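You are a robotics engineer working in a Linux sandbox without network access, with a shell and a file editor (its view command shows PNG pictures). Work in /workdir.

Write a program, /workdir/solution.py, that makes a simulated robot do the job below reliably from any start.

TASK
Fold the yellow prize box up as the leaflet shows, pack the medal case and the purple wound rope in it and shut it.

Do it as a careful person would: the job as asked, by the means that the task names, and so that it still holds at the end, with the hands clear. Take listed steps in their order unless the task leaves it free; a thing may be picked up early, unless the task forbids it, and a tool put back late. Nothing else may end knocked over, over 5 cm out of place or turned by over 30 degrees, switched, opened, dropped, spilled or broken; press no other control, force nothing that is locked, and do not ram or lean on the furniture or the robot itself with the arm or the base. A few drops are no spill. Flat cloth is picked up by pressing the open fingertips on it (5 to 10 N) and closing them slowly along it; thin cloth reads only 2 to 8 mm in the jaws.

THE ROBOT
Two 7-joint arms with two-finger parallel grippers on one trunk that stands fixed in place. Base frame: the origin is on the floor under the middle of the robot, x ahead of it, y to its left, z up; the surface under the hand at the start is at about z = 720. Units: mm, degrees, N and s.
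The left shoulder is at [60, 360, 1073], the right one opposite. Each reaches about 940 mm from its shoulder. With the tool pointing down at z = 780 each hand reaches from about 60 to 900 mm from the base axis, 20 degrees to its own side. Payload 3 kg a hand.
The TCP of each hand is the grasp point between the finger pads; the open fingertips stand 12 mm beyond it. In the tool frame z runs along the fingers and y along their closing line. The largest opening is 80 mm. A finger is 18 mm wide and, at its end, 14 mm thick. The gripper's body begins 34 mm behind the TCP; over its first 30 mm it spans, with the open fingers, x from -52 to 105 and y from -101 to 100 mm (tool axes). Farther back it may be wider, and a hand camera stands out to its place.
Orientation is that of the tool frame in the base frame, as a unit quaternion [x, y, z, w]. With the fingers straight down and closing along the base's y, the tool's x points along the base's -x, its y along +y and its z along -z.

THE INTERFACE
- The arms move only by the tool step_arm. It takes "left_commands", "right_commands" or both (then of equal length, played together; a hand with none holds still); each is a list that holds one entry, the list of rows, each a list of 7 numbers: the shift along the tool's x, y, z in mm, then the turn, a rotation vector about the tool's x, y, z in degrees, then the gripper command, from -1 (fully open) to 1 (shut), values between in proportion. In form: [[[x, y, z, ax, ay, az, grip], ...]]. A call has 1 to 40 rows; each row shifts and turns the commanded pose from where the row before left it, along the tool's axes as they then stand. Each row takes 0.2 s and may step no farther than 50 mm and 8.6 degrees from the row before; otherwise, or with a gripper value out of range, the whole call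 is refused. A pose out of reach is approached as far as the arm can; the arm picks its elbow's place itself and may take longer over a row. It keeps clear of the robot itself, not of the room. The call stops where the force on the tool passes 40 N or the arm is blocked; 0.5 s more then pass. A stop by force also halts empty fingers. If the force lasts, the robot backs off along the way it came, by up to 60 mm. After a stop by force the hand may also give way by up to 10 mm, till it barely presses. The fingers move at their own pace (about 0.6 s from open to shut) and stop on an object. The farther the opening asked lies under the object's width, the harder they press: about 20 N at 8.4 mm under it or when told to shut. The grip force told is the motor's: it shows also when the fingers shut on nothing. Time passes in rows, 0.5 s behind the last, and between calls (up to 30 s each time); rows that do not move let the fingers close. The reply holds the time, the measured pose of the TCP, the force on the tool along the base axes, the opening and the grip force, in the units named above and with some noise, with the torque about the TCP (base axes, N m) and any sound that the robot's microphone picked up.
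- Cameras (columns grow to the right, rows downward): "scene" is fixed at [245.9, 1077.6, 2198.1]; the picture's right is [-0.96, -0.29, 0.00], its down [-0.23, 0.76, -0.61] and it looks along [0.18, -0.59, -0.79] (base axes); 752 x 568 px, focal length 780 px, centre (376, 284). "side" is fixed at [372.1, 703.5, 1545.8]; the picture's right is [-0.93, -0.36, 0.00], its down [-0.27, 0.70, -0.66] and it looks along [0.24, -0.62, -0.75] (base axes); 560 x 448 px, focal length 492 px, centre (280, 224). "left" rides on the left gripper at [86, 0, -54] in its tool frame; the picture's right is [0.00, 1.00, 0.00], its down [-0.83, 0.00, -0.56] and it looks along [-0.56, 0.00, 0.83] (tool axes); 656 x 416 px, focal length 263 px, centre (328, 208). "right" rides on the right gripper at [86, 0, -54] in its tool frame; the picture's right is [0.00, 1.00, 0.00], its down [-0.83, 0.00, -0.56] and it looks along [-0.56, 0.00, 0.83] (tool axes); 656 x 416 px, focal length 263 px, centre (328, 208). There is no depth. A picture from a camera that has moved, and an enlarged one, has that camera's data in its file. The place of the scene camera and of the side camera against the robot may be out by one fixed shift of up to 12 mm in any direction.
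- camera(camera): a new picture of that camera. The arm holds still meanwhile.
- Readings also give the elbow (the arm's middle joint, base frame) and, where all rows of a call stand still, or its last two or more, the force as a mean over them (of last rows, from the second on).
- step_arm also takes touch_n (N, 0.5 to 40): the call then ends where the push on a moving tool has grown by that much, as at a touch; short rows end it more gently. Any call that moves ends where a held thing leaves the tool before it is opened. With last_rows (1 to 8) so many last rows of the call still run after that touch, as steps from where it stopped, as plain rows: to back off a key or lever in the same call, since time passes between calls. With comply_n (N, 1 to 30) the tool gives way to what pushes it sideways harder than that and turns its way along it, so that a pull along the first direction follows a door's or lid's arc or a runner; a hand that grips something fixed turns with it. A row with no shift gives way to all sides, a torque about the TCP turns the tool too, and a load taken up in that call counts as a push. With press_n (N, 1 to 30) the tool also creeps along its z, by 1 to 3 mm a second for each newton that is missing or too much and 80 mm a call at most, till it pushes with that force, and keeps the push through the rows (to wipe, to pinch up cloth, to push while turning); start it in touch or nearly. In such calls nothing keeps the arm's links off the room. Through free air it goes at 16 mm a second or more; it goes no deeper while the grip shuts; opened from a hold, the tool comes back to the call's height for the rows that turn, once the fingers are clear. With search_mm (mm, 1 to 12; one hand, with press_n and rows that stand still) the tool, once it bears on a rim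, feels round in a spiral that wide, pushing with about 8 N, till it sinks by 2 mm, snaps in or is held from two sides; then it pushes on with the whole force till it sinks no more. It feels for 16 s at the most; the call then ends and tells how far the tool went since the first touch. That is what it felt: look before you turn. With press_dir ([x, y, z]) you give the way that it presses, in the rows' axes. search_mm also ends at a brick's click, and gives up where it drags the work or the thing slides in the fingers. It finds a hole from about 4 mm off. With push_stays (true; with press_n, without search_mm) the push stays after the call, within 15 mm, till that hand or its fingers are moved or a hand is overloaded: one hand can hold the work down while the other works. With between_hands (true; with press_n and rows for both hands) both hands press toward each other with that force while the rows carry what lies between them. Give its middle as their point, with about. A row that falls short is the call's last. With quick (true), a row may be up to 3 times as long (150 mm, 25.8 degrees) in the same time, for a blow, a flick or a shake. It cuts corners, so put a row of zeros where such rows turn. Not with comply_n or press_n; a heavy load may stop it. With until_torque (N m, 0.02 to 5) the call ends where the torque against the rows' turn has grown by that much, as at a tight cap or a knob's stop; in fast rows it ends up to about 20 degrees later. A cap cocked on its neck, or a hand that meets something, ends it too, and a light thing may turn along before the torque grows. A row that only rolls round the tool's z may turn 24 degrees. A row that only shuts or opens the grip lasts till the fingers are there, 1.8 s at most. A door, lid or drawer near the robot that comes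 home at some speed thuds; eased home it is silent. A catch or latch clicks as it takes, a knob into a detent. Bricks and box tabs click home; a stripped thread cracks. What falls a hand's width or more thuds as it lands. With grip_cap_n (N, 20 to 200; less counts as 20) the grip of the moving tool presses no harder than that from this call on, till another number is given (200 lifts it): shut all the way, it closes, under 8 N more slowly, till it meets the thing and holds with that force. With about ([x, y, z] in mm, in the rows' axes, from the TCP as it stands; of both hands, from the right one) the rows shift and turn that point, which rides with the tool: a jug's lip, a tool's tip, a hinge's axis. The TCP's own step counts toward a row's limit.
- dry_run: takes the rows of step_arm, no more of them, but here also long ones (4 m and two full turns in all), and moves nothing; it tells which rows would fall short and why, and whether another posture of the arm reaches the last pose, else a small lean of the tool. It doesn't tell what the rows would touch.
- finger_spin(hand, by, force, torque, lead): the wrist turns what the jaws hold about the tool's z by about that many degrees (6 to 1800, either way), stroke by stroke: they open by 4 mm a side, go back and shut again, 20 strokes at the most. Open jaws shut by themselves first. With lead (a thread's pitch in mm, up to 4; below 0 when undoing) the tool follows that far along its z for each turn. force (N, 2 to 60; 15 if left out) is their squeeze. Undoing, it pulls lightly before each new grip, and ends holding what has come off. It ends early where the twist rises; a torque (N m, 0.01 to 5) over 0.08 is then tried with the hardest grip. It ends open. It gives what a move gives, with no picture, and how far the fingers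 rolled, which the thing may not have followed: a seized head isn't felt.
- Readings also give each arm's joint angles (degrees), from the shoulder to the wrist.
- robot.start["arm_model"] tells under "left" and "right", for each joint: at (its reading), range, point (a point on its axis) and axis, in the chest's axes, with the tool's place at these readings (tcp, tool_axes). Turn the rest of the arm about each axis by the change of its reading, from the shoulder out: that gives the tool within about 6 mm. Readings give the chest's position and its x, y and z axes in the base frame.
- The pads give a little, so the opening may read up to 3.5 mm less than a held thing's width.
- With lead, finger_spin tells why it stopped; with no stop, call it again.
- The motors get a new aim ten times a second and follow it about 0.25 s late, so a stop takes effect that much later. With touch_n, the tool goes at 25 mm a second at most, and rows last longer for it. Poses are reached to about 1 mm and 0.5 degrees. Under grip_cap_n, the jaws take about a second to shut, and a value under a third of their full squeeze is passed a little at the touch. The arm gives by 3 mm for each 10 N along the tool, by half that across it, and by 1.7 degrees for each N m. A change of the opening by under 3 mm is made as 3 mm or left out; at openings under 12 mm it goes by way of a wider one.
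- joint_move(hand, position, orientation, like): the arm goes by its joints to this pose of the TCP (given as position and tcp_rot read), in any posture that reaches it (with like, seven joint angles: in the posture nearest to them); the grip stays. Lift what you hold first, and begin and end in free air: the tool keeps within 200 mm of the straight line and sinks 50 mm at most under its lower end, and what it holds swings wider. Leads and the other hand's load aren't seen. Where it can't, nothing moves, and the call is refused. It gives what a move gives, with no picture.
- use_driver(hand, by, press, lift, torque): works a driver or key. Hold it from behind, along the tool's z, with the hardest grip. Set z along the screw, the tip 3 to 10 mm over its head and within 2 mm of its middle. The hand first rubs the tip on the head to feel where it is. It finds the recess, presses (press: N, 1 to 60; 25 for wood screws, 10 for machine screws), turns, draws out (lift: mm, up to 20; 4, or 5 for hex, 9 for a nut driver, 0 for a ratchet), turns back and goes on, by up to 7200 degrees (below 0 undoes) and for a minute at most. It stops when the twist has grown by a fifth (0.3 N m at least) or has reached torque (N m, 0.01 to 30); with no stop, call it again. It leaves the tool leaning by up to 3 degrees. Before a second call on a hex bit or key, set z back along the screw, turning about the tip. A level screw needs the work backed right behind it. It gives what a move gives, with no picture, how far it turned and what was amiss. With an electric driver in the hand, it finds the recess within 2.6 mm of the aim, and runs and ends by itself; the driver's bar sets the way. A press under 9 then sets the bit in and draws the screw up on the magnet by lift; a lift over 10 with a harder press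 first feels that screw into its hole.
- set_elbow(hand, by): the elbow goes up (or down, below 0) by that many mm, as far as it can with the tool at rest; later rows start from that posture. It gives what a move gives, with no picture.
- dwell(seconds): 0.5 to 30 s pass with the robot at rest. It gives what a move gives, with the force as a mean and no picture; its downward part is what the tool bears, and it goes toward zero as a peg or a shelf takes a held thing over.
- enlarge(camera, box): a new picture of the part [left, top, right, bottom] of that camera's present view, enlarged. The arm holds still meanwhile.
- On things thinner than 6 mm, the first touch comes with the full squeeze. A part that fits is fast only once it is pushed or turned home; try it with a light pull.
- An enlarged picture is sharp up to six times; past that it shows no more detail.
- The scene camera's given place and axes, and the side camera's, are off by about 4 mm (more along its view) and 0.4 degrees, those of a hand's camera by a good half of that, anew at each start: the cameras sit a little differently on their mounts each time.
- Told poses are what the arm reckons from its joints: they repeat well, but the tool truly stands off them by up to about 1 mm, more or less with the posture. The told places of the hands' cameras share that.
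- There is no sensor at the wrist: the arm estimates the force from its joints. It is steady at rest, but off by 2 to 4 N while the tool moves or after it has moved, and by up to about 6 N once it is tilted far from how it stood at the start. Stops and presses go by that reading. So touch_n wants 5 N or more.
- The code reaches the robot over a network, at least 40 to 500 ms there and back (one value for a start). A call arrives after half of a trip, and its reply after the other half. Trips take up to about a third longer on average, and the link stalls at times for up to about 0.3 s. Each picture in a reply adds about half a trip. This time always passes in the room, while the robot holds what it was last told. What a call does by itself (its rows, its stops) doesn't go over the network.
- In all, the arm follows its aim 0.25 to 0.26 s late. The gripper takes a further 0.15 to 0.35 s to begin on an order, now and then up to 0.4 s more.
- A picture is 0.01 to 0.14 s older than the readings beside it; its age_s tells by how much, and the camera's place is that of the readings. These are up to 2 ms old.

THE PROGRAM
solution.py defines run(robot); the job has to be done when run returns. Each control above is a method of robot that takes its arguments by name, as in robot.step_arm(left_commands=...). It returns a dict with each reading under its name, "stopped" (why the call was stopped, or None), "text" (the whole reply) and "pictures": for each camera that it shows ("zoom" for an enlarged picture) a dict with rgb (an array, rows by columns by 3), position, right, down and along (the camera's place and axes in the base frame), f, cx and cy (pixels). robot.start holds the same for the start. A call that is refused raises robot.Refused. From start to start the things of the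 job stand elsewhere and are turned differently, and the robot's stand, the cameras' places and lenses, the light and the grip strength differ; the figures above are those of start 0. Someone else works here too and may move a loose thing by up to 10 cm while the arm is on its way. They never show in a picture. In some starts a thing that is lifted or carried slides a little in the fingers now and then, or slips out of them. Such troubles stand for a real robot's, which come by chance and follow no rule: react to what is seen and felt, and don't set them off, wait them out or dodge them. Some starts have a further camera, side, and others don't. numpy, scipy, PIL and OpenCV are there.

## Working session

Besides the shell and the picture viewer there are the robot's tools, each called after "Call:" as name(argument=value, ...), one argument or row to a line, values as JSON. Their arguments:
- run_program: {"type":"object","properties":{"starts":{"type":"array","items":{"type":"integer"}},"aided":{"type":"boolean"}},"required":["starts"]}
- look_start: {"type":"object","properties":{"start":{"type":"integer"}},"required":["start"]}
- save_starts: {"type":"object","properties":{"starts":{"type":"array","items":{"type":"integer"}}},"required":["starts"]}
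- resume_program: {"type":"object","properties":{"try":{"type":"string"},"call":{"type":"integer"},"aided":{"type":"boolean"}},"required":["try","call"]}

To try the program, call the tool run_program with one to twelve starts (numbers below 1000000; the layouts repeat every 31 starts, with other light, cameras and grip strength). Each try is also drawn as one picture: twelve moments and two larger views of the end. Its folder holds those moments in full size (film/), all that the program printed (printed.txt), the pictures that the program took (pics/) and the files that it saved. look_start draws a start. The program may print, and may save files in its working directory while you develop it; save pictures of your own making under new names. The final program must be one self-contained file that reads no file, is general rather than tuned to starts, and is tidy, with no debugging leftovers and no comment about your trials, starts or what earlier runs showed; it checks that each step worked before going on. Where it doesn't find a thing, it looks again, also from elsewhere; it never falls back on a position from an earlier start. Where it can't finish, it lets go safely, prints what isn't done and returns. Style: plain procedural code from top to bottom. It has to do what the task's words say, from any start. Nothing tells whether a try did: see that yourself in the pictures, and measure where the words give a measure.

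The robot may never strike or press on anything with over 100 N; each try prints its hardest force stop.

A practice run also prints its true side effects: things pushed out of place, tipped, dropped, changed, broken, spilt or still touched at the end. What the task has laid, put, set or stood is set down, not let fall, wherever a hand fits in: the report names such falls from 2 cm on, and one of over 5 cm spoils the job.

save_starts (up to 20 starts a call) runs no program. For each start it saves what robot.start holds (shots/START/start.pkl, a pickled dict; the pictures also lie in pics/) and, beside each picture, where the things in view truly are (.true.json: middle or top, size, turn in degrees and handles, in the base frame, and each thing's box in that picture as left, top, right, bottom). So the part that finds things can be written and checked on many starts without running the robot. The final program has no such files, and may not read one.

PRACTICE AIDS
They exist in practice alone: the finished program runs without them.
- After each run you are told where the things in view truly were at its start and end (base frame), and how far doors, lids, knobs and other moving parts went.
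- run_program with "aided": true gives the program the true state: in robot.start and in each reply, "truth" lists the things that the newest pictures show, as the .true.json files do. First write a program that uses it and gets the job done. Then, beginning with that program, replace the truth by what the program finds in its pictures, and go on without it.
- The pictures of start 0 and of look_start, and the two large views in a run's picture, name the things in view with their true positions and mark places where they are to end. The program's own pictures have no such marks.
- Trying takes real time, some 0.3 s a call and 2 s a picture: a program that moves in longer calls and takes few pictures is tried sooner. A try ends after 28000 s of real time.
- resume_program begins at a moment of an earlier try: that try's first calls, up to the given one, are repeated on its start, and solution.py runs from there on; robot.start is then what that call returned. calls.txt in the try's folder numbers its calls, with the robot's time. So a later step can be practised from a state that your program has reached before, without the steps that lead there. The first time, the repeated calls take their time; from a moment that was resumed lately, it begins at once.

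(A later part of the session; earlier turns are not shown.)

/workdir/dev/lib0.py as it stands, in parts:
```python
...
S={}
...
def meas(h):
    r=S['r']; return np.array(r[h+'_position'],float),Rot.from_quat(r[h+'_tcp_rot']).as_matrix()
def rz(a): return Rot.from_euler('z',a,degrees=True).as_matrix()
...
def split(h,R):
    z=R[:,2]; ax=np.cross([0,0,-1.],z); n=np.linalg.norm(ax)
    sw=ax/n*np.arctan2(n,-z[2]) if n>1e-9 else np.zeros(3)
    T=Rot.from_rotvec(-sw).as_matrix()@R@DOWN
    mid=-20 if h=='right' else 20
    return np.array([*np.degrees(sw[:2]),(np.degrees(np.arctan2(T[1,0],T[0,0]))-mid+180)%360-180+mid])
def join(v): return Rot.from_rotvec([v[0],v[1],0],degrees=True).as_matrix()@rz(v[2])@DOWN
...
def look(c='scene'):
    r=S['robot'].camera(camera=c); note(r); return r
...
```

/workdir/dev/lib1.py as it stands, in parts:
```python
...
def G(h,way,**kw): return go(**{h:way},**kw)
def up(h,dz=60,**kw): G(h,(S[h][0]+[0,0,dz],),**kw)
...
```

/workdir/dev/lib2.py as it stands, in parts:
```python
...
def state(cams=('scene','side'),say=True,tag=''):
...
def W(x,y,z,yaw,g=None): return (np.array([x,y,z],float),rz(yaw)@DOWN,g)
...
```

Call:
run_program(
  starts=[1,2,3,4,5,6],
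  aided=true,
)

```text
start 1: the program ran to its end; ended at 58 s after 29 calls; force stops 0; side effects: none; picture: runs/089_start1/film.png
truly, at the start (base frame, mm): yellow prize box middle [549.0, -35.0, 721.0], turned -104.0 degrees; medal case middle [654.0, -351.0, 728.0], turned 132.0 degrees; yellow prize box inside top [553.0, -36.0, 723.0], turned -104.0 degrees; purple wound rope middle [711.0, 236.0, 736.0], turned -24.0 degrees; yellow prize box right back ear middle [603.0, -177.0, 721.0], turned to 0.0 degrees (shut 90.0, open 0.0); yellow prize box right inner wall middle [497.0, -238.0, 721.0], turned to 0.0 degrees (shut 90.0, open 0.0); yellow prize box right wall top middle [506.0, -203.0, 721.0], turned to 0.0 degrees (shut 90.0, open 0.0); yellow prize box right outer wall middle [515.0, -168.0, 721.0], turned to -0.0 degrees (shut 90.0, open 0.0); yellow prize box right lid wing middle [691.0, -192.0, 721.0], turned to 0.0 degrees (shut 90.0, open 0.0); yellow prize box left front ear middle [495.0, 108.0, 721.0], turned to -0.0 degrees (shut 90.0, open 0.0); yellow prize box left inner wall middle [601.0, 169.0, 721.0], turned to 0.0 degrees (shut 90.0, open 0.0); yellow prize box left wall top middle [592.0, 134.0, 721.0], turned to 0.0 degrees (shut 90.0, open 0.0); yellow prize box right front ear middle [433.0, -134.0, 721.0], turned to -0.0 degrees (shut 90.0, open 0.0); yellow prize box back wall middle [635.0, -57.0, 721.0], turned to -0.0 degrees (shut 90.0, open 0.0); yellow prize box left outer wall middle [583.0, 98.0, 721.0], turned to -0.0 degrees (shut 90.0, open 0.0); yellow prize box lid middle [720.0, -78.0, 721.0], turned to -0.0 degrees (shut 90.0, open 0.0)
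truly, at the end (base frame, mm): yellow prize box middle [549.0, -35.0, 721.0], turned -104.0 degrees; medal case middle [654.0, -351.0, 728.0], turned 132.0 degrees; yellow prize box inside top [553.0, -36.0, 723.0], turned -104.0 degrees; purple wound rope middle [711.0, 237.0, 736.0], turned -24.0 degrees; yellow prize box right lid wing middle [691.0, -192.0, 721.0], turned to 0.0 degrees (shut 90.0, open 0.0); yellow prize box right back ear middle [603.0, -177.0, 721.0], turned to 0.0 degrees (shut 90.0, open 0.0); yellow prize box right inner wall middle [497.0, -238.0, 721.0], turned to 0.0 degrees (shut 90.0, open 0.0); yellow prize box left inner wall middle [601.0, 169.0, 721.0], turned to 0.0 degrees (shut 90.0, open 0.0); yellow prize box right wall top middle [506.0, -203.0, 721.0], turned to 0.0 degrees (shut 90.0, open 0.0); yellow prize box left wall top middle [592.0, 134.0, 721.0], turned to 0.0 degrees (shut 90.0, open 0.0); yellow prize box left back ear middle [664.0, 64.0, 721.0], turned to 0.0 degrees (shut 90.0, open 0.0); yellow prize box right outer wall middle [515.0, -168.0, 721.0], turned to -0.0 degrees (shut 90.0, open 0.0); yellow prize box left outer wall middle [583.0, 98.0, 721.0], turned to -0.0 degrees (shut 90.0, open 0.0); yellow prize box left lid wing middle [748.0, 35.0, 721.0], turned to 0.0 degrees (shut 90.0, open 0.0); yellow prize box lid middle [720.0, -78.0, 721.0], turned to -0.0 degrees (shut 90.0, open 0.0); yellow prize box left front ear middle [495.0, 108.0, 721.0], turned to -0.0 degrees (shut 90.0, open 0.0)
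truly, parts that move: yellow prize box right back ear turns from 90 (shut) to 0 (open) degrees: 0 at the start, 0 to 0 on the way, 0 at the end; yellow prize box right inner wall turns from 90 (shut) to 0 (open) degrees: 0 at the start, 0 to 0 on the way, 0 at the end; yellow prize box right wall top turns from 90 (shut) to 0 (open) degrees: 0 at the start, 0 to 0 on the way, 0 at the end; yellow prize box right outer wall turns from 90 (shut) to 0 (open) degrees: -0 at the start, -0 to -0 on the way, -0 at the end; yellow prize box right lid wing turns from 90 (shut) to 0 (open) degrees: 0 at the start, 0 to 0 on the way, 0 at the end; yellow prize box left front ear turns from 90 (shut) to 0 (open) degrees: -0 at the start, -0 to -0 on the way, -0 at the end; yellow prize box left inner wall turns from 90 (shut) to 0 (open) degrees: 0 at the start, 0 to 0 on the way, 0 at the end; yellow prize box left wall top turns from 90 (shut) to 0 (open) degrees: 0 at the start, 0 to 0 on the way, 0 at the end
   >> stopped in row 8 (left hand): the force on the tool changed by as much as was asked; the commanded pose now lies on the row's line, as far along as th
rope 60.7; mid 60.7; [481.0, 156.0, 826.0] back 60.7; mid 60.7; [480.0, 156.0, 826.0] back 60.7; medal 51.1; mid 51.1; [480.0, -100.0, 819.0] back 51.1; mid 51.1; [480.0, -100.0, 819.0] back 51.1;

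start 2: the program ran to its end; ended at 49 s after 29 calls; force stops 1, the hardest at 40 N; side effects: none; picture: runs/089_start2/film.png
truly, at the start (base frame, mm): yellow prize box middle [454.0, -64.0, 721.0], turned -101.0 degrees; medal case middle [587.0, -337.0, 728.0], turned 145.0 degrees; yellow prize box inside top [458.0, -65.0, 723.0], turned -101.0 degrees; purple wound rope middle [543.0, 310.0, 736.0], turned -158.0 degrees; yellow prize box right back ear middle [517.0, -203.0, 721.0], turned to 0.0 degrees (shut 90.0, open 0.0); yellow prize box right wall top middle [421.0, -235.0, 721.0], turned to 0.0 degrees (shut 90.0, open 0.0); yellow prize box right outer wall middle [428.0, -199.0, 721.0], turned to -0.0 degrees (shut 90.0, open 0.0); yellow prize box right inner wall middle [414.0, -271.0, 721.0], turned to 0.0 degrees (shut 90.0, open 0.0); yellow prize box right lid wing middle [605.0, -212.0, 721.0], turned to 0.0 degrees (shut 90.0, open 0.0); yellow prize box back wall middle [542.0, -81.0, 721.0], turned to -0.0 degrees (shut 90.0, open 0.0); yellow prize box right front ear middle [344.0, -170.0, 721.0], turned to -0.0 degrees (shut 90.0, open 0.0); yellow prize box lid middle [627.0, -98.0, 721.0], turned to -0.0 degrees (shut 90.0, open 0.0); yellow prize box left inner wall middle [494.0, 142.0, 721.0], turned to 0.0 degrees (shut 90.0, open 0.0); yellow prize box front wall middle [367.0, -48.0, 721.0], turned to 0.0 degrees (shut 90.0, open 0.0); yellow prize box tuck flap middle [710.0, -114.0, 721.0], turned to -0.0 degrees (shut 90.0, open 0.0); yellow prize box left wall top middle [487.0, 106.0, 721.0], turned to 0.0 degrees (shut 90.0, open 0.0)
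truly, at the end (base frame, mm): yellow prize box middle [454.0, -64.0, 721.0], turned -101.0 degrees; medal case middle [587.0, -337.0, 728.0], turned 145.0 degrees; yellow prize box inside top [458.0, -65.0, 723.0], turned -101.0 degrees; purple wound rope middle [543.0, 309.0, 736.0], turned -158.0 degrees; yellow prize box right lid wing middle [605.0, -212.0, 721.0], turned to 0.0 degrees (shut 90.0, open 0.0); yellow prize box right back ear middle [517.0, -203.0, 721.0], turned to 0.0 degrees (shut 90.0, open 0.0); yellow prize box right inner wall middle [414.0, -271.0, 721.0], turned to 0.0 degrees (shut 90.0, open 0.0); yellow prize box right wall top middle [421.0, -235.0, 721.0], turned to 0.0 degrees (shut 90.0, open 0.0); yellow prize box right outer wall middle [428.0, -199.0, 721.0], turned to -0.0 degrees (shut 90.0, open 0.0); yellow prize box left inner wall middle [494.0, 142.0, 721.0], turned to 0.0 degrees (shut 90.0, open 0.0); yellow prize box lid middle [627.0, -98.0, 721.0], turned to -0.0 degrees (shut 90.0, open 0.0); leaflet middle [849.0, -248.0, 853.0], turned -96.0 degrees; yellow prize box tuck flap middle [710.0, -114.0, 721.0], turned to -0.0 degrees (shut 90.0, open 0.0); yellow prize box back wall middle [542.0, -81.0, 721.0], turned to -0.0 degrees (shut 90.0, open 0.0); yellow prize box left wall top middle [487.0, 106.0, 721.0], turned to 0.0 degrees (shut 90.0, open 0.0); yellow prize box left outer wall middle [480.0, 70.0, 721.0], turned to -0.0 degrees (shut 90.0, open 0.0)
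truly, parts that move: yellow prize box right back ear turns from 90 (shut) to 0 (open) degrees: 0 at the start, 0 to 0 on the way, 0 at the end; yellow prize box right wall top turns from 90 (shut) to 0 (open) degrees: 0 at the start, 0 to 0 on the way, 0 at the end; yellow prize box right outer wall turns from 90 (shut) to 0 (open) degrees: -0 at the start, -0 to -0 on the way, -0 at the end; yellow prize box right inner wall turns from 90 (shut) to 0 (open) degrees: 0 at the start, 0 to 0 on the way, 0 at the end; yellow prize box right lid wing turns from 90 (shut) to 0 (open) degrees: 0 at the start, 0 to 0 on the way, 0 at the end; yellow prize box back wall turns from 90 (shut) to 0 (open) degrees: -0 at the start, -0 to -0 on the way, -0 at the end; yellow prize box right front ear turns from 90 (shut) to 0 (open) degrees: -0 at the start, -0 to -0 on the way, -0 at the end; yellow prize box lid turns from 90 (shut) to 0 (open) degrees: -0 at the start, -0 to -0 on the way, -0 at the end
   >> stopped in row 9 (left hand): the force on the tool changed by as much as was asked; the commanded pose now lies on the row's line, as far along as th
rope 61.0; mid 61.0; [480.0, 144.0, 826.0] back 61.0; mid 61.0; [480.0, 144.0, 826.0] back 61.0; medal 51.4; mid 51.4; [479.0, -99.0, 819.0] back 51.4; mid 51.1; [480.0, -99.0, 814.0] back 51.1;    >> stopped in row 4 (right hand): the force on the tool passed its limit at 40 N (the readings are from after the stop); the commanded pose is now the me
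STOP stopped in row 4 (right hand): the force on the tool passed

start 3: the program ran to its end; ended at 59 s after 29 calls; force stops 0; side effects: none; picture: runs/089_start3/film.png
truly, at the start (base frame, mm): yellow prize box middle [580.0, 79.0, 721.0], turned 72.0 degrees; medal case middle [727.0, -309.0, 728.0], turned 147.0 degrees; yellow prize box inside top [576.0, 80.0, 723.0], turned 72.0 degrees; purple wound rope middle [748.0, 313.0, 736.0], turned 99.0 degrees; yellow prize box left inner wall middle [517.0, -121.0, 721.0], turned to 0.0 degrees (shut 90.0, open 0.0); yellow prize box left wall top middle [528.0, -87.0, 721.0], turned to 0.0 degrees (shut 90.0, open 0.0); yellow prize box left front ear middle [626.0, -66.0, 721.0], turned to -0.0 degrees (shut 90.0, open 0.0); yellow prize box left outer wall middle [539.0, -51.0, 721.0], turned to -0.0 degrees (shut 90.0, open 0.0); yellow prize box right lid wing middle [447.0, 244.0, 721.0], turned to 0.0 degrees (shut 90.0, open 0.0); yellow prize box right back ear middle [534.0, 224.0, 721.0], turned to 0.0 degrees (shut 90.0, open 0.0); yellow prize box left back ear middle [459.0, -13.0, 721.0], turned to 0.0 degrees (shut 90.0, open 0.0); yellow prize box lid middle [412.0, 132.0, 721.0], turned to -0.0 degrees (shut 90.0, open 0.0); yellow prize box right wall top middle [633.0, 245.0, 721.0], turned to 0.0 degrees (shut 90.0, open 0.0); yellow prize box right outer wall middle [621.0, 210.0, 721.0], turned to -0.0 degrees (shut 90.0, open 0.0); yellow prize box front wall middle [665.0, 52.0, 721.0], turned to 0.0 degrees (shut 90.0, open 0.0); yellow prize box right inner wall middle [643.0, 280.0, 721.0], turned to 0.0 degrees (shut 90.0, open 0.0)
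truly, at the end (base frame, mm): yellow prize box middle [580.0, 79.0, 721.0], turned 72.0 degrees; medal case middle [695.0, -279.0, 728.0], turned 143.0 degrees; yellow prize box inside top [576.0, 80.0, 723.0], turned 72.0 degrees; purple wound rope middle [748.0, 313.0, 736.0], turned 99.0 degrees; yellow prize box right inner wall middle [643.0, 280.0, 721.0], turned to 0.0 degrees (shut 90.0, open 0.0); yellow prize box right wall top middle [633.0, 245.0, 721.0], turned to 0.0 degrees (shut 90.0, open 0.0); yellow prize box right front ear middle [701.0, 172.0, 721.0], turned to -0.0 degrees (shut 90.0, open 0.0); yellow prize box right outer wall middle [621.0, 210.0, 721.0], turned to -0.0 degrees (shut 90.0, open 0.0); leaflet middle [978.0, -162.0, 853.0], turned -89.0 degrees; yellow prize box left front ear middle [626.0, -66.0, 721.0], turned to -0.0 degrees (shut 90.0, open 0.0); yellow prize box right back ear middle [534.0, 224.0, 721.0], turned to 0.0 degrees (shut 90.0, open 0.0); yellow prize box left inner wall middle [517.0, -121.0, 721.0], turned to 0.0 degrees (shut 90.0, open 0.0); yellow prize box left wall top middle [528.0, -87.0, 721.0], turned to 0.0 degrees (shut 90.0, open 0.0); yellow prize box front wall middle [665.0, 52.0, 721.0], turned to 0.0 degrees (shut 90.0, open 0.0); yellow prize box left outer wall middle [539.0, -51.0, 721.0], turned to -0.0 degrees (shut 90.0, open 0.0); yellow prize box right lid wing middle [447.0, 244.0, 721.0], turned to 0.0 degrees (shut 90.0, open 0.0)
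truly, parts that move: yellow prize box left inner wall turns from 90 (shut) to 0 (open) degrees: 0 at the start, 0 to 0 on the way, 0 at the end; yellow prize box left wall top turns from 90 (shut) to 0 (open) degrees: 0 at the start, 0 to 0 on the way, 0 at the end; yellow prize box left front ear turns from 90 (shut) to 0 (open) degrees: -0 at the start, -0 to -0 on the way, -0 at the end; yellow prize box left outer wall turns from 90 (shut) to 0 (open) degrees: -0 at the start, -0 to -0 on the way, -0 at the end; yellow prize box right lid wing turns from 90 (shut) to 0 (open) degrees: 0 at the start, 0 to 0 on the way, 0 at the end; yellow prize box right back ear turns from 90 (shut) to 0 (open) degrees: 0 at the start, 0 to 0 on the way, 0 at the end; yellow prize box left back ear turns from 90 (shut) to 0 (open) degrees: 0 at the start, 0 to 0 on the way, 0 at the end; yellow prize box lid turns from 90 (shut) to 0 (open) degrees: -0 at the start, -0 to -0 on the way, -0 at the end
   >> stopped in row 9 (left hand): the force on the tool changed by as much as was asked; the commanded pose now lies on the row's line, as far along as th
rope 61.4; mid 61.1; [480.0, 145.0, 826.0] back 61.1; mid 61.1; [480.0, 145.0, 826.0] back 61.1; medal 51.5; mid 51.2; [480.0, -100.0, 814.0]    >> stopped in row 14 (right hand): the held thing left the tool; the commanded pose is now the measured one
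STOP stopped in row 14 (right hand): the held thing left the tool
back 38.4; mid 0.0; [713.0, -292.0, 728.0] back 0.0;

start 4: the program ran to its end; ended at 54 s after 29 calls; force stops 0; side effects: none; picture: runs/089_start4/film.png
truly, at the start (base frame, mm): yellow prize box middle [597.0, 123.0, 721.0], turned -69.0 degrees; medal case middle [560.0, -224.0, 728.0], turned 50.0 degrees; yellow prize box inside top [601.0, 125.0, 723.0], turned -69.0 degrees; purple wound rope middle [585.0, 512.0, 736.0], turned -64.0 degrees; yellow prize box right front ear middle [561.0, -25.0, 721.0], turned to -0.0 degrees (shut 90.0, open 0.0); yellow prize box right inner wall middle [674.0, -72.0, 721.0], turned to 0.0 degrees (shut 90.0, open 0.0); yellow prize box right wall top middle [661.0, -39.0, 721.0], turned to 0.0 degrees (shut 90.0, open 0.0); yellow prize box right outer wall middle [647.0, -4.0, 721.0], turned to -0.0 degrees (shut 90.0, open 0.0); yellow prize box left inner wall middle [521.0, 319.0, 721.0], turned to 0.0 degrees (shut 90.0, open 0.0); yellow prize box left wall top middle [534.0, 285.0, 721.0], turned to 0.0 degrees (shut 90.0, open 0.0); yellow prize box left outer wall middle [547.0, 251.0, 721.0], turned to -0.0 degrees (shut 90.0, open 0.0); yellow prize box front wall middle [515.0, 91.0, 721.0], turned to 0.0 degrees (shut 90.0, open 0.0); yellow prize box left front ear middle [470.0, 207.0, 721.0], turned to -0.0 degrees (shut 90.0, open 0.0); yellow prize box right back ear middle [724.0, 39.0, 721.0], turned to 0.0 degrees (shut 90.0, open 0.0); yellow prize box left back ear middle [633.0, 271.0, 721.0], turned to 0.0 degrees (shut 90.0, open 0.0); yellow prize box back wall middle [680.0, 156.0, 721.0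], turned to -0.0 degrees (shut 90.0, open 0.0)
truly, at the end (base frame, mm): yellow prize box middle [597.0, 123.0, 721.0], turned -69.0 degrees; medal case middle [560.0, -224.0, 728.0], turned 50.0 degrees; yellow prize box inside top [601.0, 125.0, 723.0], turned -69.0 degrees; purple wound rope middle [586.0, 512.0, 736.0], turned -64.0 degrees; yellow prize box right inner wall middle [674.0, -72.0, 721.0], turned to 0.0 degrees (shut 90.0, open 0.0); yellow prize box right front ear middle [561.0, -25.0, 721.0], turned to -0.0 degrees (shut 90.0, open 0.0); yellow prize box right wall top middle [661.0, -39.0, 721.0], turned to 0.0 degrees (shut 90.0, open 0.0); yellow prize box right outer wall middle [647.0, -4.0, 721.0], turned to -0.0 degrees (shut 90.0, open 0.0); yellow prize box left inner wall middle [521.0, 319.0, 721.0], turned to 0.0 degrees (shut 90.0, open 0.0); scrap tray middle [559.0, 720.0, 737.0], turned -90.0 degrees; yellow prize box left wall top middle [534.0, 285.0, 721.0], turned to 0.0 degrees (shut 90.0, open 0.0); yellow prize box left back ear middle [633.0, 271.0, 721.0], turned to 0.0 degrees (shut 90.0, open 0.0); yellow prize box left lid wing middle [719.0, 296.0, 721.0], turned to 0.0 degrees (shut 90.0, open 0.0); yellow prize box left outer wall middle [547.0, 251.0, 721.0], turned to -0.0 degrees (shut 90.0, open 0.0); yellow prize box right back ear middle [724.0, 39.0, 721.0], turned to 0.0 degrees (shut 90.0, open 0.0); yellow prize box front wall middle [515.0, 91.0, 721.0], turned to 0.0 degrees (shut 90.0, open 0.0)
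truly, parts that move: yellow prize box right front ear turns from 90 (shut) to 0 (open) degrees: -0 at the start, -0 to -0 on the way, -0 at the end; yellow prize box right inner wall turns from 90 (shut) to 0 (open) degrees: 0 at the start, 0 to 0 on the way, 0 at the end; yellow prize box right wall top turns from 90 (shut) to 0 (open) degrees: 0 at the start, 0 to 0 on the way, 0 at the end; yellow prize box right outer wall turns from 90 (shut) to 0 (open) degrees: -0 at the start, -0 to -0 on the way, -0 at the end; yellow prize box left inner wall turns from 90 (shut) to 0 (open) degrees: 0 at the start, 0 to 0 on the way, 0 at the end; yellow prize box left wall top turns from 90 (shut) to 0 (open) degrees: 0 at the start, 0 to 0 on the way, 0 at the end; yellow prize box left outer wall turns from 90 (shut) to 0 (open) degrees: -0 at the start, -0 to -0 on the way, -0 at the end; yellow prize box front wall turns from 90 (shut) to 0 (open) degrees: 0 at the start, 0 to 0 on the way, 0 at the end
   >> stopped in row 8 (left hand): the force on the tool changed by as much as was asked; the commanded pose now lies on the row's line, as far along as th
rope 60.4; mid 60.4; [481.0, 155.0, 826.0] back 60.4; mid 60.4; [480.0, 156.0, 826.0] back 60.4; medal 51.2; mid 51.2; [480.0, -100.0, 820.0] back 51.2; mid 51.2; [479.0, -100.0, 820.0] back 51.2;

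start 5: the program ran to its end; ended at 55 s after 29 calls; force stops 0; side effects: pz rope was dropped, not set down; purple wound rope was let fall 8 cm into its place; picture: runs/089_start5/film.png
truly, at the start (base frame, mm): yellow prize box middle [612.0, 18.0, 721.0], turned -167.0 degrees; medal case middle [530.0, -450.0, 728.0], turned -75.0 degrees; yellow prize box inside top [613.0, 14.0, 723.0], turned -167.0 degrees; purple wound rope middle [539.0, 349.0, 736.0], turned -166.0 degrees; yellow prize box front wall middle [592.0, 105.0, 721.0], turned to 0.0 degrees (shut 90.0, open 0.0); yellow prize box right front ear middle [471.0, 76.0, 721.0], turned to -0.0 degrees (shut 90.0, open 0.0); yellow prize box left front ear middle [714.0, 131.0, 721.0], turned to -0.0 degrees (shut 90.0, open 0.0); yellow prize box right outer wall middle [478.0, -13.0, 721.0], turned to -0.0 degrees (shut 90.0, open 0.0); yellow prize box tuck flap middle [670.0, -235.0, 721.0], turned to -0.0 degrees (shut 90.0, open 0.0); yellow prize box right lid wing middle [538.0, -180.0, 721.0], turned to 0.0 degrees (shut 90.0, open 0.0); yellow prize box lid middle [651.0, -154.0, 721.0], turned to -0.0 degrees (shut 90.0, open 0.0); yellow prize box right wall top middle [442.0, -21.0, 721.0], turned to -0.0 degrees (shut 90.0, open 0.0); yellow prize box left outer wall middle [745.0, 49.0, 721.0], turned to -0.0 degrees (shut 90.0, open 0.0); yellow prize box right inner wall middle [407.0, -29.0, 721.0], turned to -0.0 degrees (shut 90.0, open 0.0); yellow prize box back wall middle [632.0, -69.0, 721.0], turned to -0.0 degrees (shut 90.0, open 0.0); yellow prize box right back ear middle [510.0, -95.0, 721.0], turned to 0.0 degrees (shut 90.0, open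 0.0)
truly, at the end (base frame, mm): yellow prize box middle [612.0, 18.0, 721.0], turned -167.0 degrees; medal case middle [524.0, -433.0, 728.0], turned -75.0 degrees; yellow prize box inside top [613.0, 14.0, 723.0], turned -167.0 degrees; purple wound rope middle [525.0, 279.0, 736.0], turned -173.0 degrees; yellow prize box tuck flap middle [670.0, -235.0, 721.0], turned to -0.0 degrees (shut 90.0, open 0.0); yellow prize box right lid wing middle [538.0, -180.0, 721.0], turned to 0.0 degrees (shut 90.0, open 0.0); yellow prize box front wall middle [592.0, 105.0, 721.0], turned to 0.0 degrees (shut 90.0, open 0.0); scrap tray middle [559.0, 620.0, 737.0], turned -90.0 degrees; yellow prize box left front ear middle [714.0, 131.0, 721.0], turned to -0.0 degrees (shut 90.0, open 0.0); yellow prize box lid middle [651.0, -154.0, 721.0], turned to -0.0 degrees (shut 90.0, open 0.0); yellow prize box right front ear middle [471.0, 76.0, 721.0], turned to -0.0 degrees (shut 90.0, open 0.0); yellow prize box right back ear middle [510.0, -95.0, 721.0], turned to 0.0 degrees (shut 90.0, open 0.0); yellow prize box back wall middle [632.0, -69.0, 721.0], turned to -0.0 degrees (shut 90.0, open 0.0); yellow prize box left outer wall middle [745.0, 49.0, 721.0], turned to -0.0 degrees (shut 90.0, open 0.0); yellow prize box right outer wall middle [478.0, -13.0, 721.0], turned to -0.0 degrees (shut 90.0, open 0.0); yellow prize box left lid wing middle [765.0, -128.0, 721.0], turned to 0.0 degrees (shut 90.0, open 0.0)
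truly, parts that move: yellow prize box front wall turns from 90 (shut) to 0 (open) degrees: 0 at the start, 0 to 0 on the way, 0 at the end; yellow prize box right front ear turns from 90 (shut) to 0 (open) degrees: -0 at the start, -0 to -0 on the way, -0 at the end; yellow prize box left front ear turns from 90 (shut) to 0 (open) degrees: -0 at the start, -0 to -0 on the way, -0 at the end; yellow prize box right outer wall turns from 90 (shut) to 0 (open) degrees: -0 at the start, -0 to -0 on the way, -0 at the end; yellow prize box tuck flap turns from 90 (shut) to 0 (open) degrees: -0 at the start, -0 to -0 on the way, -0 at the end; yellow prize box right lid wing turns from 90 (shut) to 0 (open) degrees: 0 at the start, 0 to 0 on the way, 0 at the end; yellow prize box lid turns from 90 (shut) to 0 (open) degrees: -0 at the start, -0 to -0 on the way, -0 at the end; yellow prize box right wall top turns from 90 (shut) to 0 (open) degrees: -0 at the start, -0 to -0 on the way, -0 at the end
   >> stopped in row 8 (left hand): the force on the tool changed by as much as was asked; the commanded pose now lies on the row's line, as far along as th
rope 60.6; mid 60.6; [479.0, 144.0, 826.0]    >> stopped in row 8 (left hand): the held thing left the tool; the commanded pose is now the measured one
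STOP stopped in row 8 (left hand): the held thing left the tool; 
back 38.3; mid 0.0; [523.0, 291.0, 736.0] back 0.0; medal 51.3; mid 51.0; [479.0, -99.0, 815.0] back 51.0; mid 51.0; [479.0, -99.0, 815.0] back 51.0;    >> stopped in row 4 (right hand): the held thing left the tool; the commanded pose is now the measured one
STOP stopped in row 4 (right hand): the held thing left the tool;

start 6: the program ran to its end; ended at 51 s after 29 calls; force stops 0; side effects: none; picture: runs/089_start6/film.png
truly, at the start (base frame, mm): yellow prize box middle [530.0, 9.0, 721.0], turned 64.0 degrees; medal case middle [493.0, -360.0, 728.0], turned 0.0 degrees; yellow prize box inside top [527.0, 10.0, 723.0], turned 64.0 degrees; purple wound rope middle [418.0, 333.0, 736.0], turned 134.0 degrees; yellow prize box right lid wing middle [424.0, 192.0, 721.0], turned to 0.0 degrees (shut 90.0, open 0.0); yellow prize box right back ear middle [507.0, 159.0, 721.0], turned to 0.0 degrees (shut 90.0, open 0.0); yellow prize box right inner wall middle [624.0, 197.0, 721.0], turned to 0.0 degrees (shut 90.0, open 0.0); yellow prize box right wall top middle [608.0, 164.0, 721.0], turned to 0.0 degrees (shut 90.0, open 0.0); yellow prize box right outer wall middle [591.0, 131.0, 721.0], turned to -0.0 degrees (shut 90.0, open 0.0); yellow prize box lid middle [372.0, 87.0, 721.0], turned to -0.0 degrees (shut 90.0, open 0.0); yellow prize box back wall middle [450.0, 48.0, 721.0], turned to -0.0 degrees (shut 90.0, open 0.0); yellow prize box tuck flap middle [297.0, 124.0, 721.0], turned to -0.0 degrees (shut 90.0, open 0.0); yellow prize box right front ear middle [664.0, 81.0, 721.0], turned to -0.0 degrees (shut 90.0, open 0.0); yellow prize box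 left front ear middle [553.0, -142.0, 721.0], turned to -0.0 degrees (shut 90.0, open 0.0); leaflet middle [846.0, -327.0, 853.0], turned -82.0 degrees; yellow prize box front wall middle [610.0, -31.0, 721.0], turned to 0.0 degrees (shut 90.0, open 0.0)
truly, at the end (base frame, mm): yellow prize box middle [530.0, 9.0, 721.0], turned 64.0 degrees; medal case middle [493.0, -359.0, 728.0], turned 0.0 degrees; yellow prize box inside top [527.0, 10.0, 723.0], turned 64.0 degrees; purple wound rope middle [417.0, 333.0, 736.0], turned 134.0 degrees; yellow prize box left inner wall middle [437.0, -180.0, 721.0], turned to 0.0 degrees (shut 90.0, open 0.0); yellow prize box right lid wing middle [424.0, 192.0, 721.0], turned to 0.0 degrees (shut 90.0, open 0.0); yellow prize box left wall top middle [453.0, -147.0, 721.0], turned to 0.0 degrees (shut 90.0, open 0.0); yellow prize box left front ear middle [553.0, -142.0, 721.0], turned to -0.0 degrees (shut 90.0, open 0.0); yellow prize box left outer wall middle [469.0, -114.0, 721.0], turned to -0.0 degrees (shut 90.0, open 0.0); yellow prize box right back ear middle [507.0, 159.0, 721.0], turned to 0.0 degrees (shut 90.0, open 0.0); scrap tray middle [459.0, 570.0, 737.0], turned -90.0 degrees; yellow prize box tuck flap middle [297.0, 124.0, 721.0], turned to -0.0 degrees (shut 90.0, open 0.0); yellow prize box right inner wall middle [624.0, 197.0, 721.0], turned to 0.0 degrees (shut 90.0, open 0.0); yellow prize box right wall top middle [608.0, 164.0, 721.0], turned to 0.0 degrees (shut 90.0, open 0.0); yellow prize box lid middle [372.0, 87.0, 721.0], turned to -0.0 degrees (shut 90.0, open 0.0); yellow prize box right outer wall middle [591.0, 131.0, 721.0], turned to -0.0 degrees (shut 90.0, open 0.0)
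truly, parts that move: yellow prize box right lid wing turns from 90 (shut) to 0 (open) degrees: 0 at the start, 0 to 0 on the way, 0 at the end; yellow prize box right back ear turns from 90 (shut) to 0 (open) degrees: 0 at the start, 0 to 0 on the way, 0 at the end; yellow prize box right inner wall turns from 90 (shut) to 0 (open) degrees: 0 at the start, 0 to 0 on the way, 0 at the end; yellow prize box right wall top turns from 90 (shut) to 0 (open) degrees: 0 at the start, 0 to 0 on the way, 0 at the end; yellow prize box right outer wall turns from 90 (shut) to 0 (open) degrees: -0 at the start, -0 to -0 on the way, -0 at the end; yellow prize box lid turns from 90 (shut) to 0 (open) degrees: -0 at the start, -0 to -0 on the way, -0 at the end; yellow prize box back wall turns from 90 (shut) to 0 (open) degrees: -0 at the start, -0 to -0 on the way, -0 at the end; yellow prize box tuck flap turns from 90 (shut) to 0 (open) degrees: -0 at the start, -0 to -0 on the way, -0 at the end
   >> stopped in row 8 (left hand): the force on the tool changed by as much as was asked; the commanded pose now lies on the row's line, as far along as th
rope 60.9; mid 60.9; [480.0, 145.0, 826.0] back 60.9; mid 60.9; [480.0, 144.0, 826.0] back 60.9; medal 51.3; mid 51.3; [480.0, -99.0, 820.0] back 51.3; mid 51.3; [480.0, -99.0, 820.0] back 51.3;
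```

```bash
cd /workdir; cat > dev/e36.py <<'E'
def job(robot):
    S['check']=0; state(say=False)
    def find(n,h):
        look(h); return S['truth'][n]
    def rep(t,h):
        r=find('purple wound rope',h); p,R=meas(h); print(t,S['r'][h+'_gripper_width'],R.T@(r['centre']-p),r['tilt'],r['foot_top_z'])
    S['lax']=1
    for sd in (1,-1):
        r=S['truth']['purple wound rope']; c=r['centre']; a=(r['yaw']+90-90*sd+160)%360-160
        if not -130<a<170: continue
        G('left',W(c[0],c[1],850,a,80),quiet=True); r=find('purple wound rope','left')
        c=np.array(r['centre'])+rz(r['yaw'])@[0,-5,0]; u=rz(a)[:,0]
        at=lambda d,z,g=None:W(*(c-u*d)[:2],z,a,g)
        G('left',[at(44,800,80),at(44,737,80),at(29,737,80)+(20,)],quiet=True); rep('pushed','left')
        G('left',(None,None,0),hold=6,grip_cap_n=200,quiet=True); rep('rope','left')
        for k in range(3):
            G('left',[at(29,830),W(480,150,830,0)],quiet=True); rep('mid','left')
            G('left',[at(29,830)],quiet=True); rep('back','left')
        G('left',at(29,745),quiet=True);G('left',at(29,730),touch_n=6,quiet=True);G('left',(None,None,80),hold=4,quiet=True); up('left',100,quiet=True); rep('down','left')
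E
./m dev/e36.py
```

```text
(no output)
```

Call:
run_program(
  starts=[5,2],
  aided=true,
)

```text
start 5: the program ran to its end; ended at 32 s after 25 calls; force stops 0; side effects: none; picture: runs/090_start5/film.png
truly, at the start (base frame, mm): yellow prize box middle [612.0, 18.0, 721.0], turned -167.0 degrees; medal case middle [530.0, -450.0, 728.0], turned -75.0 degrees; yellow prize box inside top [613.0, 14.0, 723.0], turned -167.0 degrees; purple wound rope middle [539.0, 349.0, 736.0], turned -166.0 degrees; yellow prize box front wall middle [592.0, 105.0, 721.0], turned to 0.0 degrees (shut 90.0, open 0.0); yellow prize box right front ear middle [471.0, 76.0, 721.0], turned to -0.0 degrees (shut 90.0, open 0.0); yellow prize box left front ear middle [714.0, 131.0, 721.0], turned to -0.0 degrees (shut 90.0, open 0.0); yellow prize box right outer wall middle [478.0, -13.0, 721.0], turned to -0.0 degrees (shut 90.0, open 0.0); yellow prize box tuck flap middle [670.0, -235.0, 721.0], turned to -0.0 degrees (shut 90.0, open 0.0); yellow prize box right lid wing middle [538.0, -180.0, 721.0], turned to 0.0 degrees (shut 90.0, open 0.0); yellow prize box lid middle [651.0, -154.0, 721.0], turned to -0.0 degrees (shut 90.0, open 0.0); yellow prize box right wall top middle [442.0, -21.0, 721.0], turned to -0.0 degrees (shut 90.0, open 0.0); yellow prize box left outer wall middle [745.0, 49.0, 721.0], turned to -0.0 degrees (shut 90.0, open 0.0); yellow prize box right inner wall middle [407.0, -29.0, 721.0], turned to -0.0 degrees (shut 90.0, open 0.0); yellow prize box back wall middle [632.0, -69.0, 721.0], turned to -0.0 degrees (shut 90.0, open 0.0); yellow prize box right back ear middle [510.0, -95.0, 721.0], turned to 0.0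 degrees (shut 90.0, open 0.0)
truly, at the end (base frame, mm): yellow prize box middle [612.0, 18.0, 721.0], turned -167.0 degrees; medal case middle [530.0, -450.0, 728.0], turned -75.0 degrees; yellow prize box inside top [613.0, 14.0, 723.0], turned -167.0 degrees; purple wound rope middle [544.0, 349.0, 736.0], turned -166.0 degrees; yellow prize box front wall middle [592.0, 105.0, 721.0], turned to 0.0 degrees (shut 90.0, open 0.0); yellow prize box right front ear middle [471.0, 76.0, 721.0], turned to -0.0 degrees (shut 90.0, open 0.0); scrap tray middle [559.0, 620.0, 737.0], turned -90.0 degrees; yellow prize box left front ear middle [714.0, 131.0, 721.0], turned to -0.0 degrees (shut 90.0, open 0.0); yellow prize box tuck flap middle [670.0, -235.0, 721.0], turned to -0.0 degrees (shut 90.0, open 0.0); yellow prize box right lid wing middle [538.0, -180.0, 721.0], turned to 0.0 degrees (shut 90.0, open 0.0); yellow prize box lid middle [651.0, -154.0, 721.0], turned to -0.0 degrees (shut 90.0, open 0.0); yellow prize box back wall middle [632.0, -69.0, 721.0], turned to -0.0 degrees (shut 90.0, open 0.0); yellow prize box right back ear middle [510.0, -95.0, 721.0], turned to 0.0 degrees (shut 90.0, open 0.0); yellow prize box right outer wall middle [478.0, -13.0, 721.0], turned to -0.0 degrees (shut 90.0, open 0.0); yellow prize box left lid wing middle [765.0, -128.0, 721.0], turned to 0.0 degrees (shut 90.0, open 0.0); yellow prize box right wall top middle [442.0, -21.0, 721.0], turned to -0.0 degrees (shut 90.0, open 0.0)
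truly, parts that move: yellow prize box front wall turns from 90 (shut) to 0 (open) degrees: 0 at the start, 0 to 0 on the way, 0 at the end; yellow prize box right front ear turns from 90 (shut) to 0 (open) degrees: -0 at the start, -0 to -0 on the way, -0 at the end; yellow prize box left front ear turns from 90 (shut) to 0 (open) degrees: -0 at the start, -0 to -0 on the way, -0 at the end; yellow prize box right outer wall turns from 90 (shut) to 0 (open) degrees: -0 at the start, -0 to -0 on the way, -0 at the end; yellow prize box tuck flap turns from 90 (shut) to 0 (open) degrees: -0 at the start, -0 to -0 on the way, -0 at the end; yellow prize box right lid wing turns from 90 (shut) to 0 (open) degrees: 0 at the start, 0 to 0 on the way, 0 at the end; yellow prize box lid turns from 90 (shut) to 0 (open) degrees: -0 at the start, -0 to -0 on the way, -0 at the end; yellow prize box right wall top turns from 90 (shut) to 0 (open) degrees: -0 at the start, -0 to -0 on the way, -0 at the end
pushed 80.0 [-32.8  -4.3   1.3] 0 [720.0, 753.0]
rope 60.9 [-33.7  -5.5   1.1] 0 [720.0, 753.0]
mid 60.9 [-33.4  -5.5   2. ] 2 [810.0, 846.0]
back 60.9 [-33.5  -5.7   2.5] 2 [810.0, 845.0]
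mid 60.9 [-33.1  -5.5   2.2] 2 [811.0, 846.0]
back 60.9 [-33.8  -5.7   2. ] 2 [810.0, 845.0]
mid 60.9 [-32.9  -5.8   2.3] 2 [810.0, 845.0]
back 60.9 [-33.2  -6.1   1.9] 2 [810.0, 845.0]
   >> stopped in row 1 (left hand): the force on the tool changed by as much as was asked; the commanded pose now lies on the row's line, as far along as th
down 80.0 [-34.2  -6.  103.3] 0 [720.0, 753.0]

start 2: the program ran to its end; ended at 29 s after 25 calls; force stops 0; side effects: none; picture: runs/090_start2/film.png
truly, at the start (base frame, mm): yellow prize box middle [454.0, -64.0, 721.0], turned -101.0 degrees; medal case middle [587.0, -337.0, 728.0], turned 145.0 degrees; yellow prize box inside top [458.0, -65.0, 723.0], turned -101.0 degrees; purple wound rope middle [543.0, 310.0, 736.0], turned -158.0 degrees; yellow prize box right back ear middle [517.0, -203.0, 721.0], turned to 0.0 degrees (shut 90.0, open 0.0); yellow prize box right wall top middle [421.0, -235.0, 721.0], turned to 0.0 degrees (shut 90.0, open 0.0); yellow prize box right outer wall middle [428.0, -199.0, 721.0], turned to -0.0 degrees (shut 90.0, open 0.0); yellow prize box right inner wall middle [414.0, -271.0, 721.0], turned to 0.0 degrees (shut 90.0, open 0.0); yellow prize box right lid wing middle [605.0, -212.0, 721.0], turned to 0.0 degrees (shut 90.0, open 0.0); yellow prize box back wall middle [542.0, -81.0, 721.0], turned to -0.0 degrees (shut 90.0, open 0.0); yellow prize box right front ear middle [344.0, -170.0, 721.0], turned to -0.0 degrees (shut 90.0, open 0.0); yellow prize box lid middle [627.0, -98.0, 721.0], turned to -0.0 degrees (shut 90.0, open 0.0); yellow prize box left inner wall middle [494.0, 142.0, 721.0], turned to 0.0 degrees (shut 90.0, open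 0.0); yellow prize box front wall middle [367.0, -48.0, 721.0], turned to 0.0 degrees (shut 90.0, open 0.0); yellow prize box tuck flap middle [710.0, -114.0, 721.0], turned to -0.0 degrees (shut 90.0, open 0.0); yellow prize box left wall top middle [487.0, 106.0, 721.0], turned to 0.0 degrees (shut 90.0, open 0.0)
truly, at the end (base frame, mm): yellow prize box middle [454.0, -64.0, 721.0], turned -101.0 degrees; medal case middle [587.0, -337.0, 728.0], turned 145.0 degrees; yellow prize box inside top [458.0, -65.0, 723.0], turned -101.0 degrees; purple wound rope middle [548.0, 311.0, 736.0], turned -158.0 degrees; yellow prize box left inner wall middle [494.0, 142.0, 721.0], turned to 0.0 degrees (shut 90.0, open 0.0); yellow prize box left wall top middle [487.0, 106.0, 721.0], turned to 0.0 degrees (shut 90.0, open 0.0); yellow prize box right back ear middle [517.0, -203.0, 721.0], turned to 0.0 degrees (shut 90.0, open 0.0); yellow prize box right wall top middle [421.0, -235.0, 721.0], turned to 0.0 degrees (shut 90.0, open 0.0); yellow prize box right outer wall middle [428.0, -199.0, 721.0], turned to -0.0 degrees (shut 90.0, open 0.0); yellow prize box right inner wall middle [414.0, -271.0, 721.0], turned to 0.0 degrees (shut 90.0, open 0.0); yellow prize box left outer wall middle [480.0, 70.0, 721.0], turned to -0.0 degrees (shut 90.0, open 0.0); yellow prize box right lid wing middle [605.0, -212.0, 721.0], turned to 0.0 degrees (shut 90.0, open 0.0); yellow prize box left front ear middle [392.0, 74.0, 721.0], turned to -0.0 degrees (shut 90.0, open 0.0); yellow prize box left back ear middle [564.0, 41.0, 721.0], turned to 0.0 degrees (shut 90.0, open 0.0); scrap tray middle [459.0, 570.0, 737.0], turned -90.0 degrees; yellow prize box back wall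 middle [542.0, -81.0, 721.0], turned to -0.0 degrees (shut 90.0, open 0.0)
truly, parts that move: yellow prize box right back ear turns from 90 (shut) to 0 (open) degrees: 0 at the start, 0 to 0 on the way, 0 at the end; yellow prize box right wall top turns from 90 (shut) to 0 (open) degrees: 0 at the start, 0 to 0 on the way, 0 at the end; yellow prize box right outer wall turns from 90 (shut) to 0 (open) degrees: -0 at the start, -0 to -0 on the way, -0 at the end; yellow prize box right inner wall turns from 90 (shut) to 0 (open) degrees: 0 at the start, 0 to 0 on the way, 0 at the end; yellow prize box right lid wing turns from 90 (shut) to 0 (open) degrees: 0 at the start, 0 to 0 on the way, 0 at the end; yellow prize box back wall turns from 90 (shut) to 0 (open) degrees: -0 at the start, -0 to -0 on the way, -0 at the end; yellow prize box right front ear turns from 90 (shut) to 0 (open) degrees: -0 at the start, -0 to -0 on the way, -0 at the end; yellow prize box lid turns from 90 (shut) to 0 (open) degrees: -0 at the start, -0 to -0 on the way, -0 at the end
pushed 79.9 [-33.9  -5.2   1.2] 0 [720.0, 753.0]
rope 61.4 [-34.2  -6.4   1.2] 0 [720.0, 753.0]
mid 61.4 [-34.7  -6.    0.7] 0 [813.0, 846.0]
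back 61.4 [-34.7  -5.8   0.5] 0 [813.0, 847.0]
mid 61.4 [-33.9  -5.9   0.9] 0 [813.0, 846.0]
back 61.4 [-34.8  -5.9   1. ] 0 [812.0, 846.0]
mid 61.4 [-34.1  -6.6   0.8] 0 [813.0, 846.0]
back 61.4 [-34.3  -6.4   0.2] 0 [813.0, 846.0]
   >> stopped in row 1 (left hand): the force on the tool changed by as much as was asked; the commanded pose now lies on the row's line, as far along as th
down 79.9 [-34.   -6.4 100.8] 0 [720.0, 753.0]
```

```bash
cd /workdir; cat top.py; python3 - <<'E'
import json,glob,pickle
for s in range(31):
    T={}
    for f in glob.glob(f'shots/{s}/pics/*.true.json'):
        d=json.load(open(f)); d=d.get('things',d) if isinstance(d,dict) else d
        for x in d:
            if 'box ' not in x['name']: T[(x['name'],tuple(x.get('centre',[0])))]=x
    st=pickle.load(open(f'shots/{s}/start.pkl','rb'))
    print(s,'side' in st['pictures'],' | '.join(f"{k[0].split()[-1][:4]} {int(v['centre'][0])},{int(v['centre'][1])},{int(v['yaw'])}" for k,v in sorted(T.items(),reverse=True)), 'z',[v['foot_top_z'][0] for k,v in T.items() if 'yellow' in k[0]], [int(x) for x in st['pictures']['scene']['position']])
print([v for k,v in T.items() if 'leaf' in k[0] or 'tray' in k[0]])
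E
```

```text
import pickle,numpy as np,cv2,json,glob
from PIL import Image
def top(pic,z=720,s=0.36):
    # up = +x, left = +y
    Y,X=np.meshgrid(np.arange(650,-650,-1/s),np.arange(1100,200,-1/s))
    P=np.stack([X,Y,0*X+z],-1)-pic['position']
    d=P@pic['along']
    u=pic['cx']+pic['f']*(P@pic['right'])/d;v=pic['cy']+pic['f']*(P@pic['down'])/d
    return cv2.remap(pic['rgb'],u.astype('f4')-.5,v.astype('f4')-.5,cv2.INTER_AREA),u,v
for part,rng in enumerate([range(0,16),range(16,31)]):
    ims=[]
    for s in rng:
        d=pickle.load(open(f'shots/{s}/start.pkl','rb'))
        L,u,v=top(d['pictures']['left']);R,u2,v2=top(d['pictures']['right'])
        m=(d['left_position'][1]+d['right_position'][1])/2
        k=int((650-m)*.36)
        im=np.hstack([L[:,:k],R[:,k:]])
        Sc,_,_=top(d['pictures']['scene'])
        bad=im.sum(2)==0; im[bad]=Sc[bad]
        for x in (400,600,800): cv2.line(im,(0,int((1100-x)*.36)),(468,int((1100-x)*.36)),(0,255,0),1)
        cv2.line(im,(234,0),(234,324),(0,255,0),1)
        cv2.putText(im,str(s),(5,25),0,0.9,(255,0,0),2)
        ims.append(im)
    while len(ims)%4: ims.append(np.zeros_like(ims[0]))
    Image.fromarray(np.vstack([np.hstack(ims[i:i+4]) for i in range(0,len(ims),4)])).save(f'pics/t{part}.png')
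0 True box 582,120,-52 | rope 705,406,-161 | case 542,-258,31 z [720.0] [245, 1077, 2198]
1 True box 549,-35,-104 | rope 711,236,-24 | case 654,-351,132 z [720.0] [123, -683, 1463]
2 True box 454,-64,-101 | rope 543,310,-158 | case 587,-337,145 z [720.0] [147, -667, 1420]
3 True box 580,79,72 | rope 748,313,99 | case 727,-309,147 z [720.0] [260, -681, 1380]
4 True box 597,123,-69 | rope 585,512,-64 | case 560,-224,50 z [720.0] [-28, 1329, 1911]
5 True box 612,18,-167 | rope 539,349,-166 | case 530,-450,-75 z [720.0] [196, -580, 1607]
6 True box 530,9,64 | rope 418,333,134 | case 493,-360,0 | leaf 846,-327,-82 z [720.0] [282, -813, 1487]
7 True box 555,107,-77 | rope 578,473,-109 | case 763,-182,-120 z [720.0] [242, -631, 1445]
8 True box 531,133,-61 | rope 604,458,-146 | case 538,-177,60 | leaf 896,-150,-95 z [720.0] [252, 692, 1560]
9 True box 480,18,-91 | rope 642,257,145 | case 694,-211,-100 z [720.0] [522, -851, 1621]
10 True box 567,-110,56 | rope 624,254,-28 | case 716,-344,159 z [720.0] [61, 595, 1347]
11 True box 551,5,-85 | rope 530,397,-14 | case 770,-211,178 z [720.0] [189, -643, 1450]
12 True box 559,-30,-121 | rope 619,368,142 | case 597,-329,78 z [720.0] [960, -612, 1420]
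13 True box 505,34,-109 | rope 687,348,154 | case 473,-409,21 z [720.0] [252, 832, 1788]
14 True box 539,52,-41 | rope 644,375,-88 | case 529,-271,180 z [720.0] [307, 569, 1603]
15 True box 460,-30,-72 | rope 554,301,87 | case 626,-230,151 z [720.0] [163, -615, 1570]
16 True box 458,89,-67 | rope 430,401,-81 | case 501,-324,-176 | leaf 845,-234,-91 z [720.0] [147, -706, 1399]
17 True box 582,-93,40 | rope 528,368,-43 | case 620,-389,-14 z [720.0] [49, -708, 1375]
18 True box 506,49,-82 | rope 644,465,-83 | case 592,-296,169 z [720.0] [831, -480, 1620]
19 True box 469,46,-71 | rope 485,413,-113 | case 408,-274,41 z [720.0] [101, -612, 1486]
20 True box 574,53,-70 | rope 617,331,41 | case 538,-226,-126 z [720.0] [376, -663, 1393]
21 True box 658,50,139 | rope 525,302,-102 | case 520,-372,-20 z [720.0] [947, 540, 1536]
22 True box 509,32,-84 | rope 621,482,65 | case 670,-198,175 z [720.0] [354, -625, 1424]
23 True box 469,-86,-97 | rope 712,203,-144 | case 515,-405,-7 z [720.0] [-18, -919, 1566]
24 True box 512,70,-109 | rope 682,286,122 | case 678,-245,-158 | leaf 919,-201,-89 z [720.0] [-102, 967, 2072]
25 True box 539,-126,59 | rope 626,304,81 | case 728,-274,-102 z [720.0] [221, -753, 1396]
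26 True box 638,-66,-141 | rope 742,292,-43 | case 550,-341,-69 z [720.0] [214, 931, 1688]
27 True box 585,36,-45 | rope 469,460,97 | case 455,-211,18 z [720.0] [220, 964, 1804]
28 True box 558,-127,-61 | rope 555,286,-73 | case 734,-419,-99 z [720.0] [540, -909, 1375]
29 True box 551,-51,-58 | rope 677,280,-140 | case 563,-366,172 z [720.0] [285, -739, 1459]
30 True box 575,152,167 | rope 516,417,-4 | case 690,-224,40 | leaf 872,-231,-96 z [720.0] [234, -669, 1384]
[{'name': 'leaflet', 'centre': [872.0, -231.0, 853.0], 'size': [420.0, 193.0, 265.0], 'yaw': -96.0, 'tilt': 0, 'foot_top_z': [720.0, 985.0], 'box': [0, 278, 170, 416]}]
```

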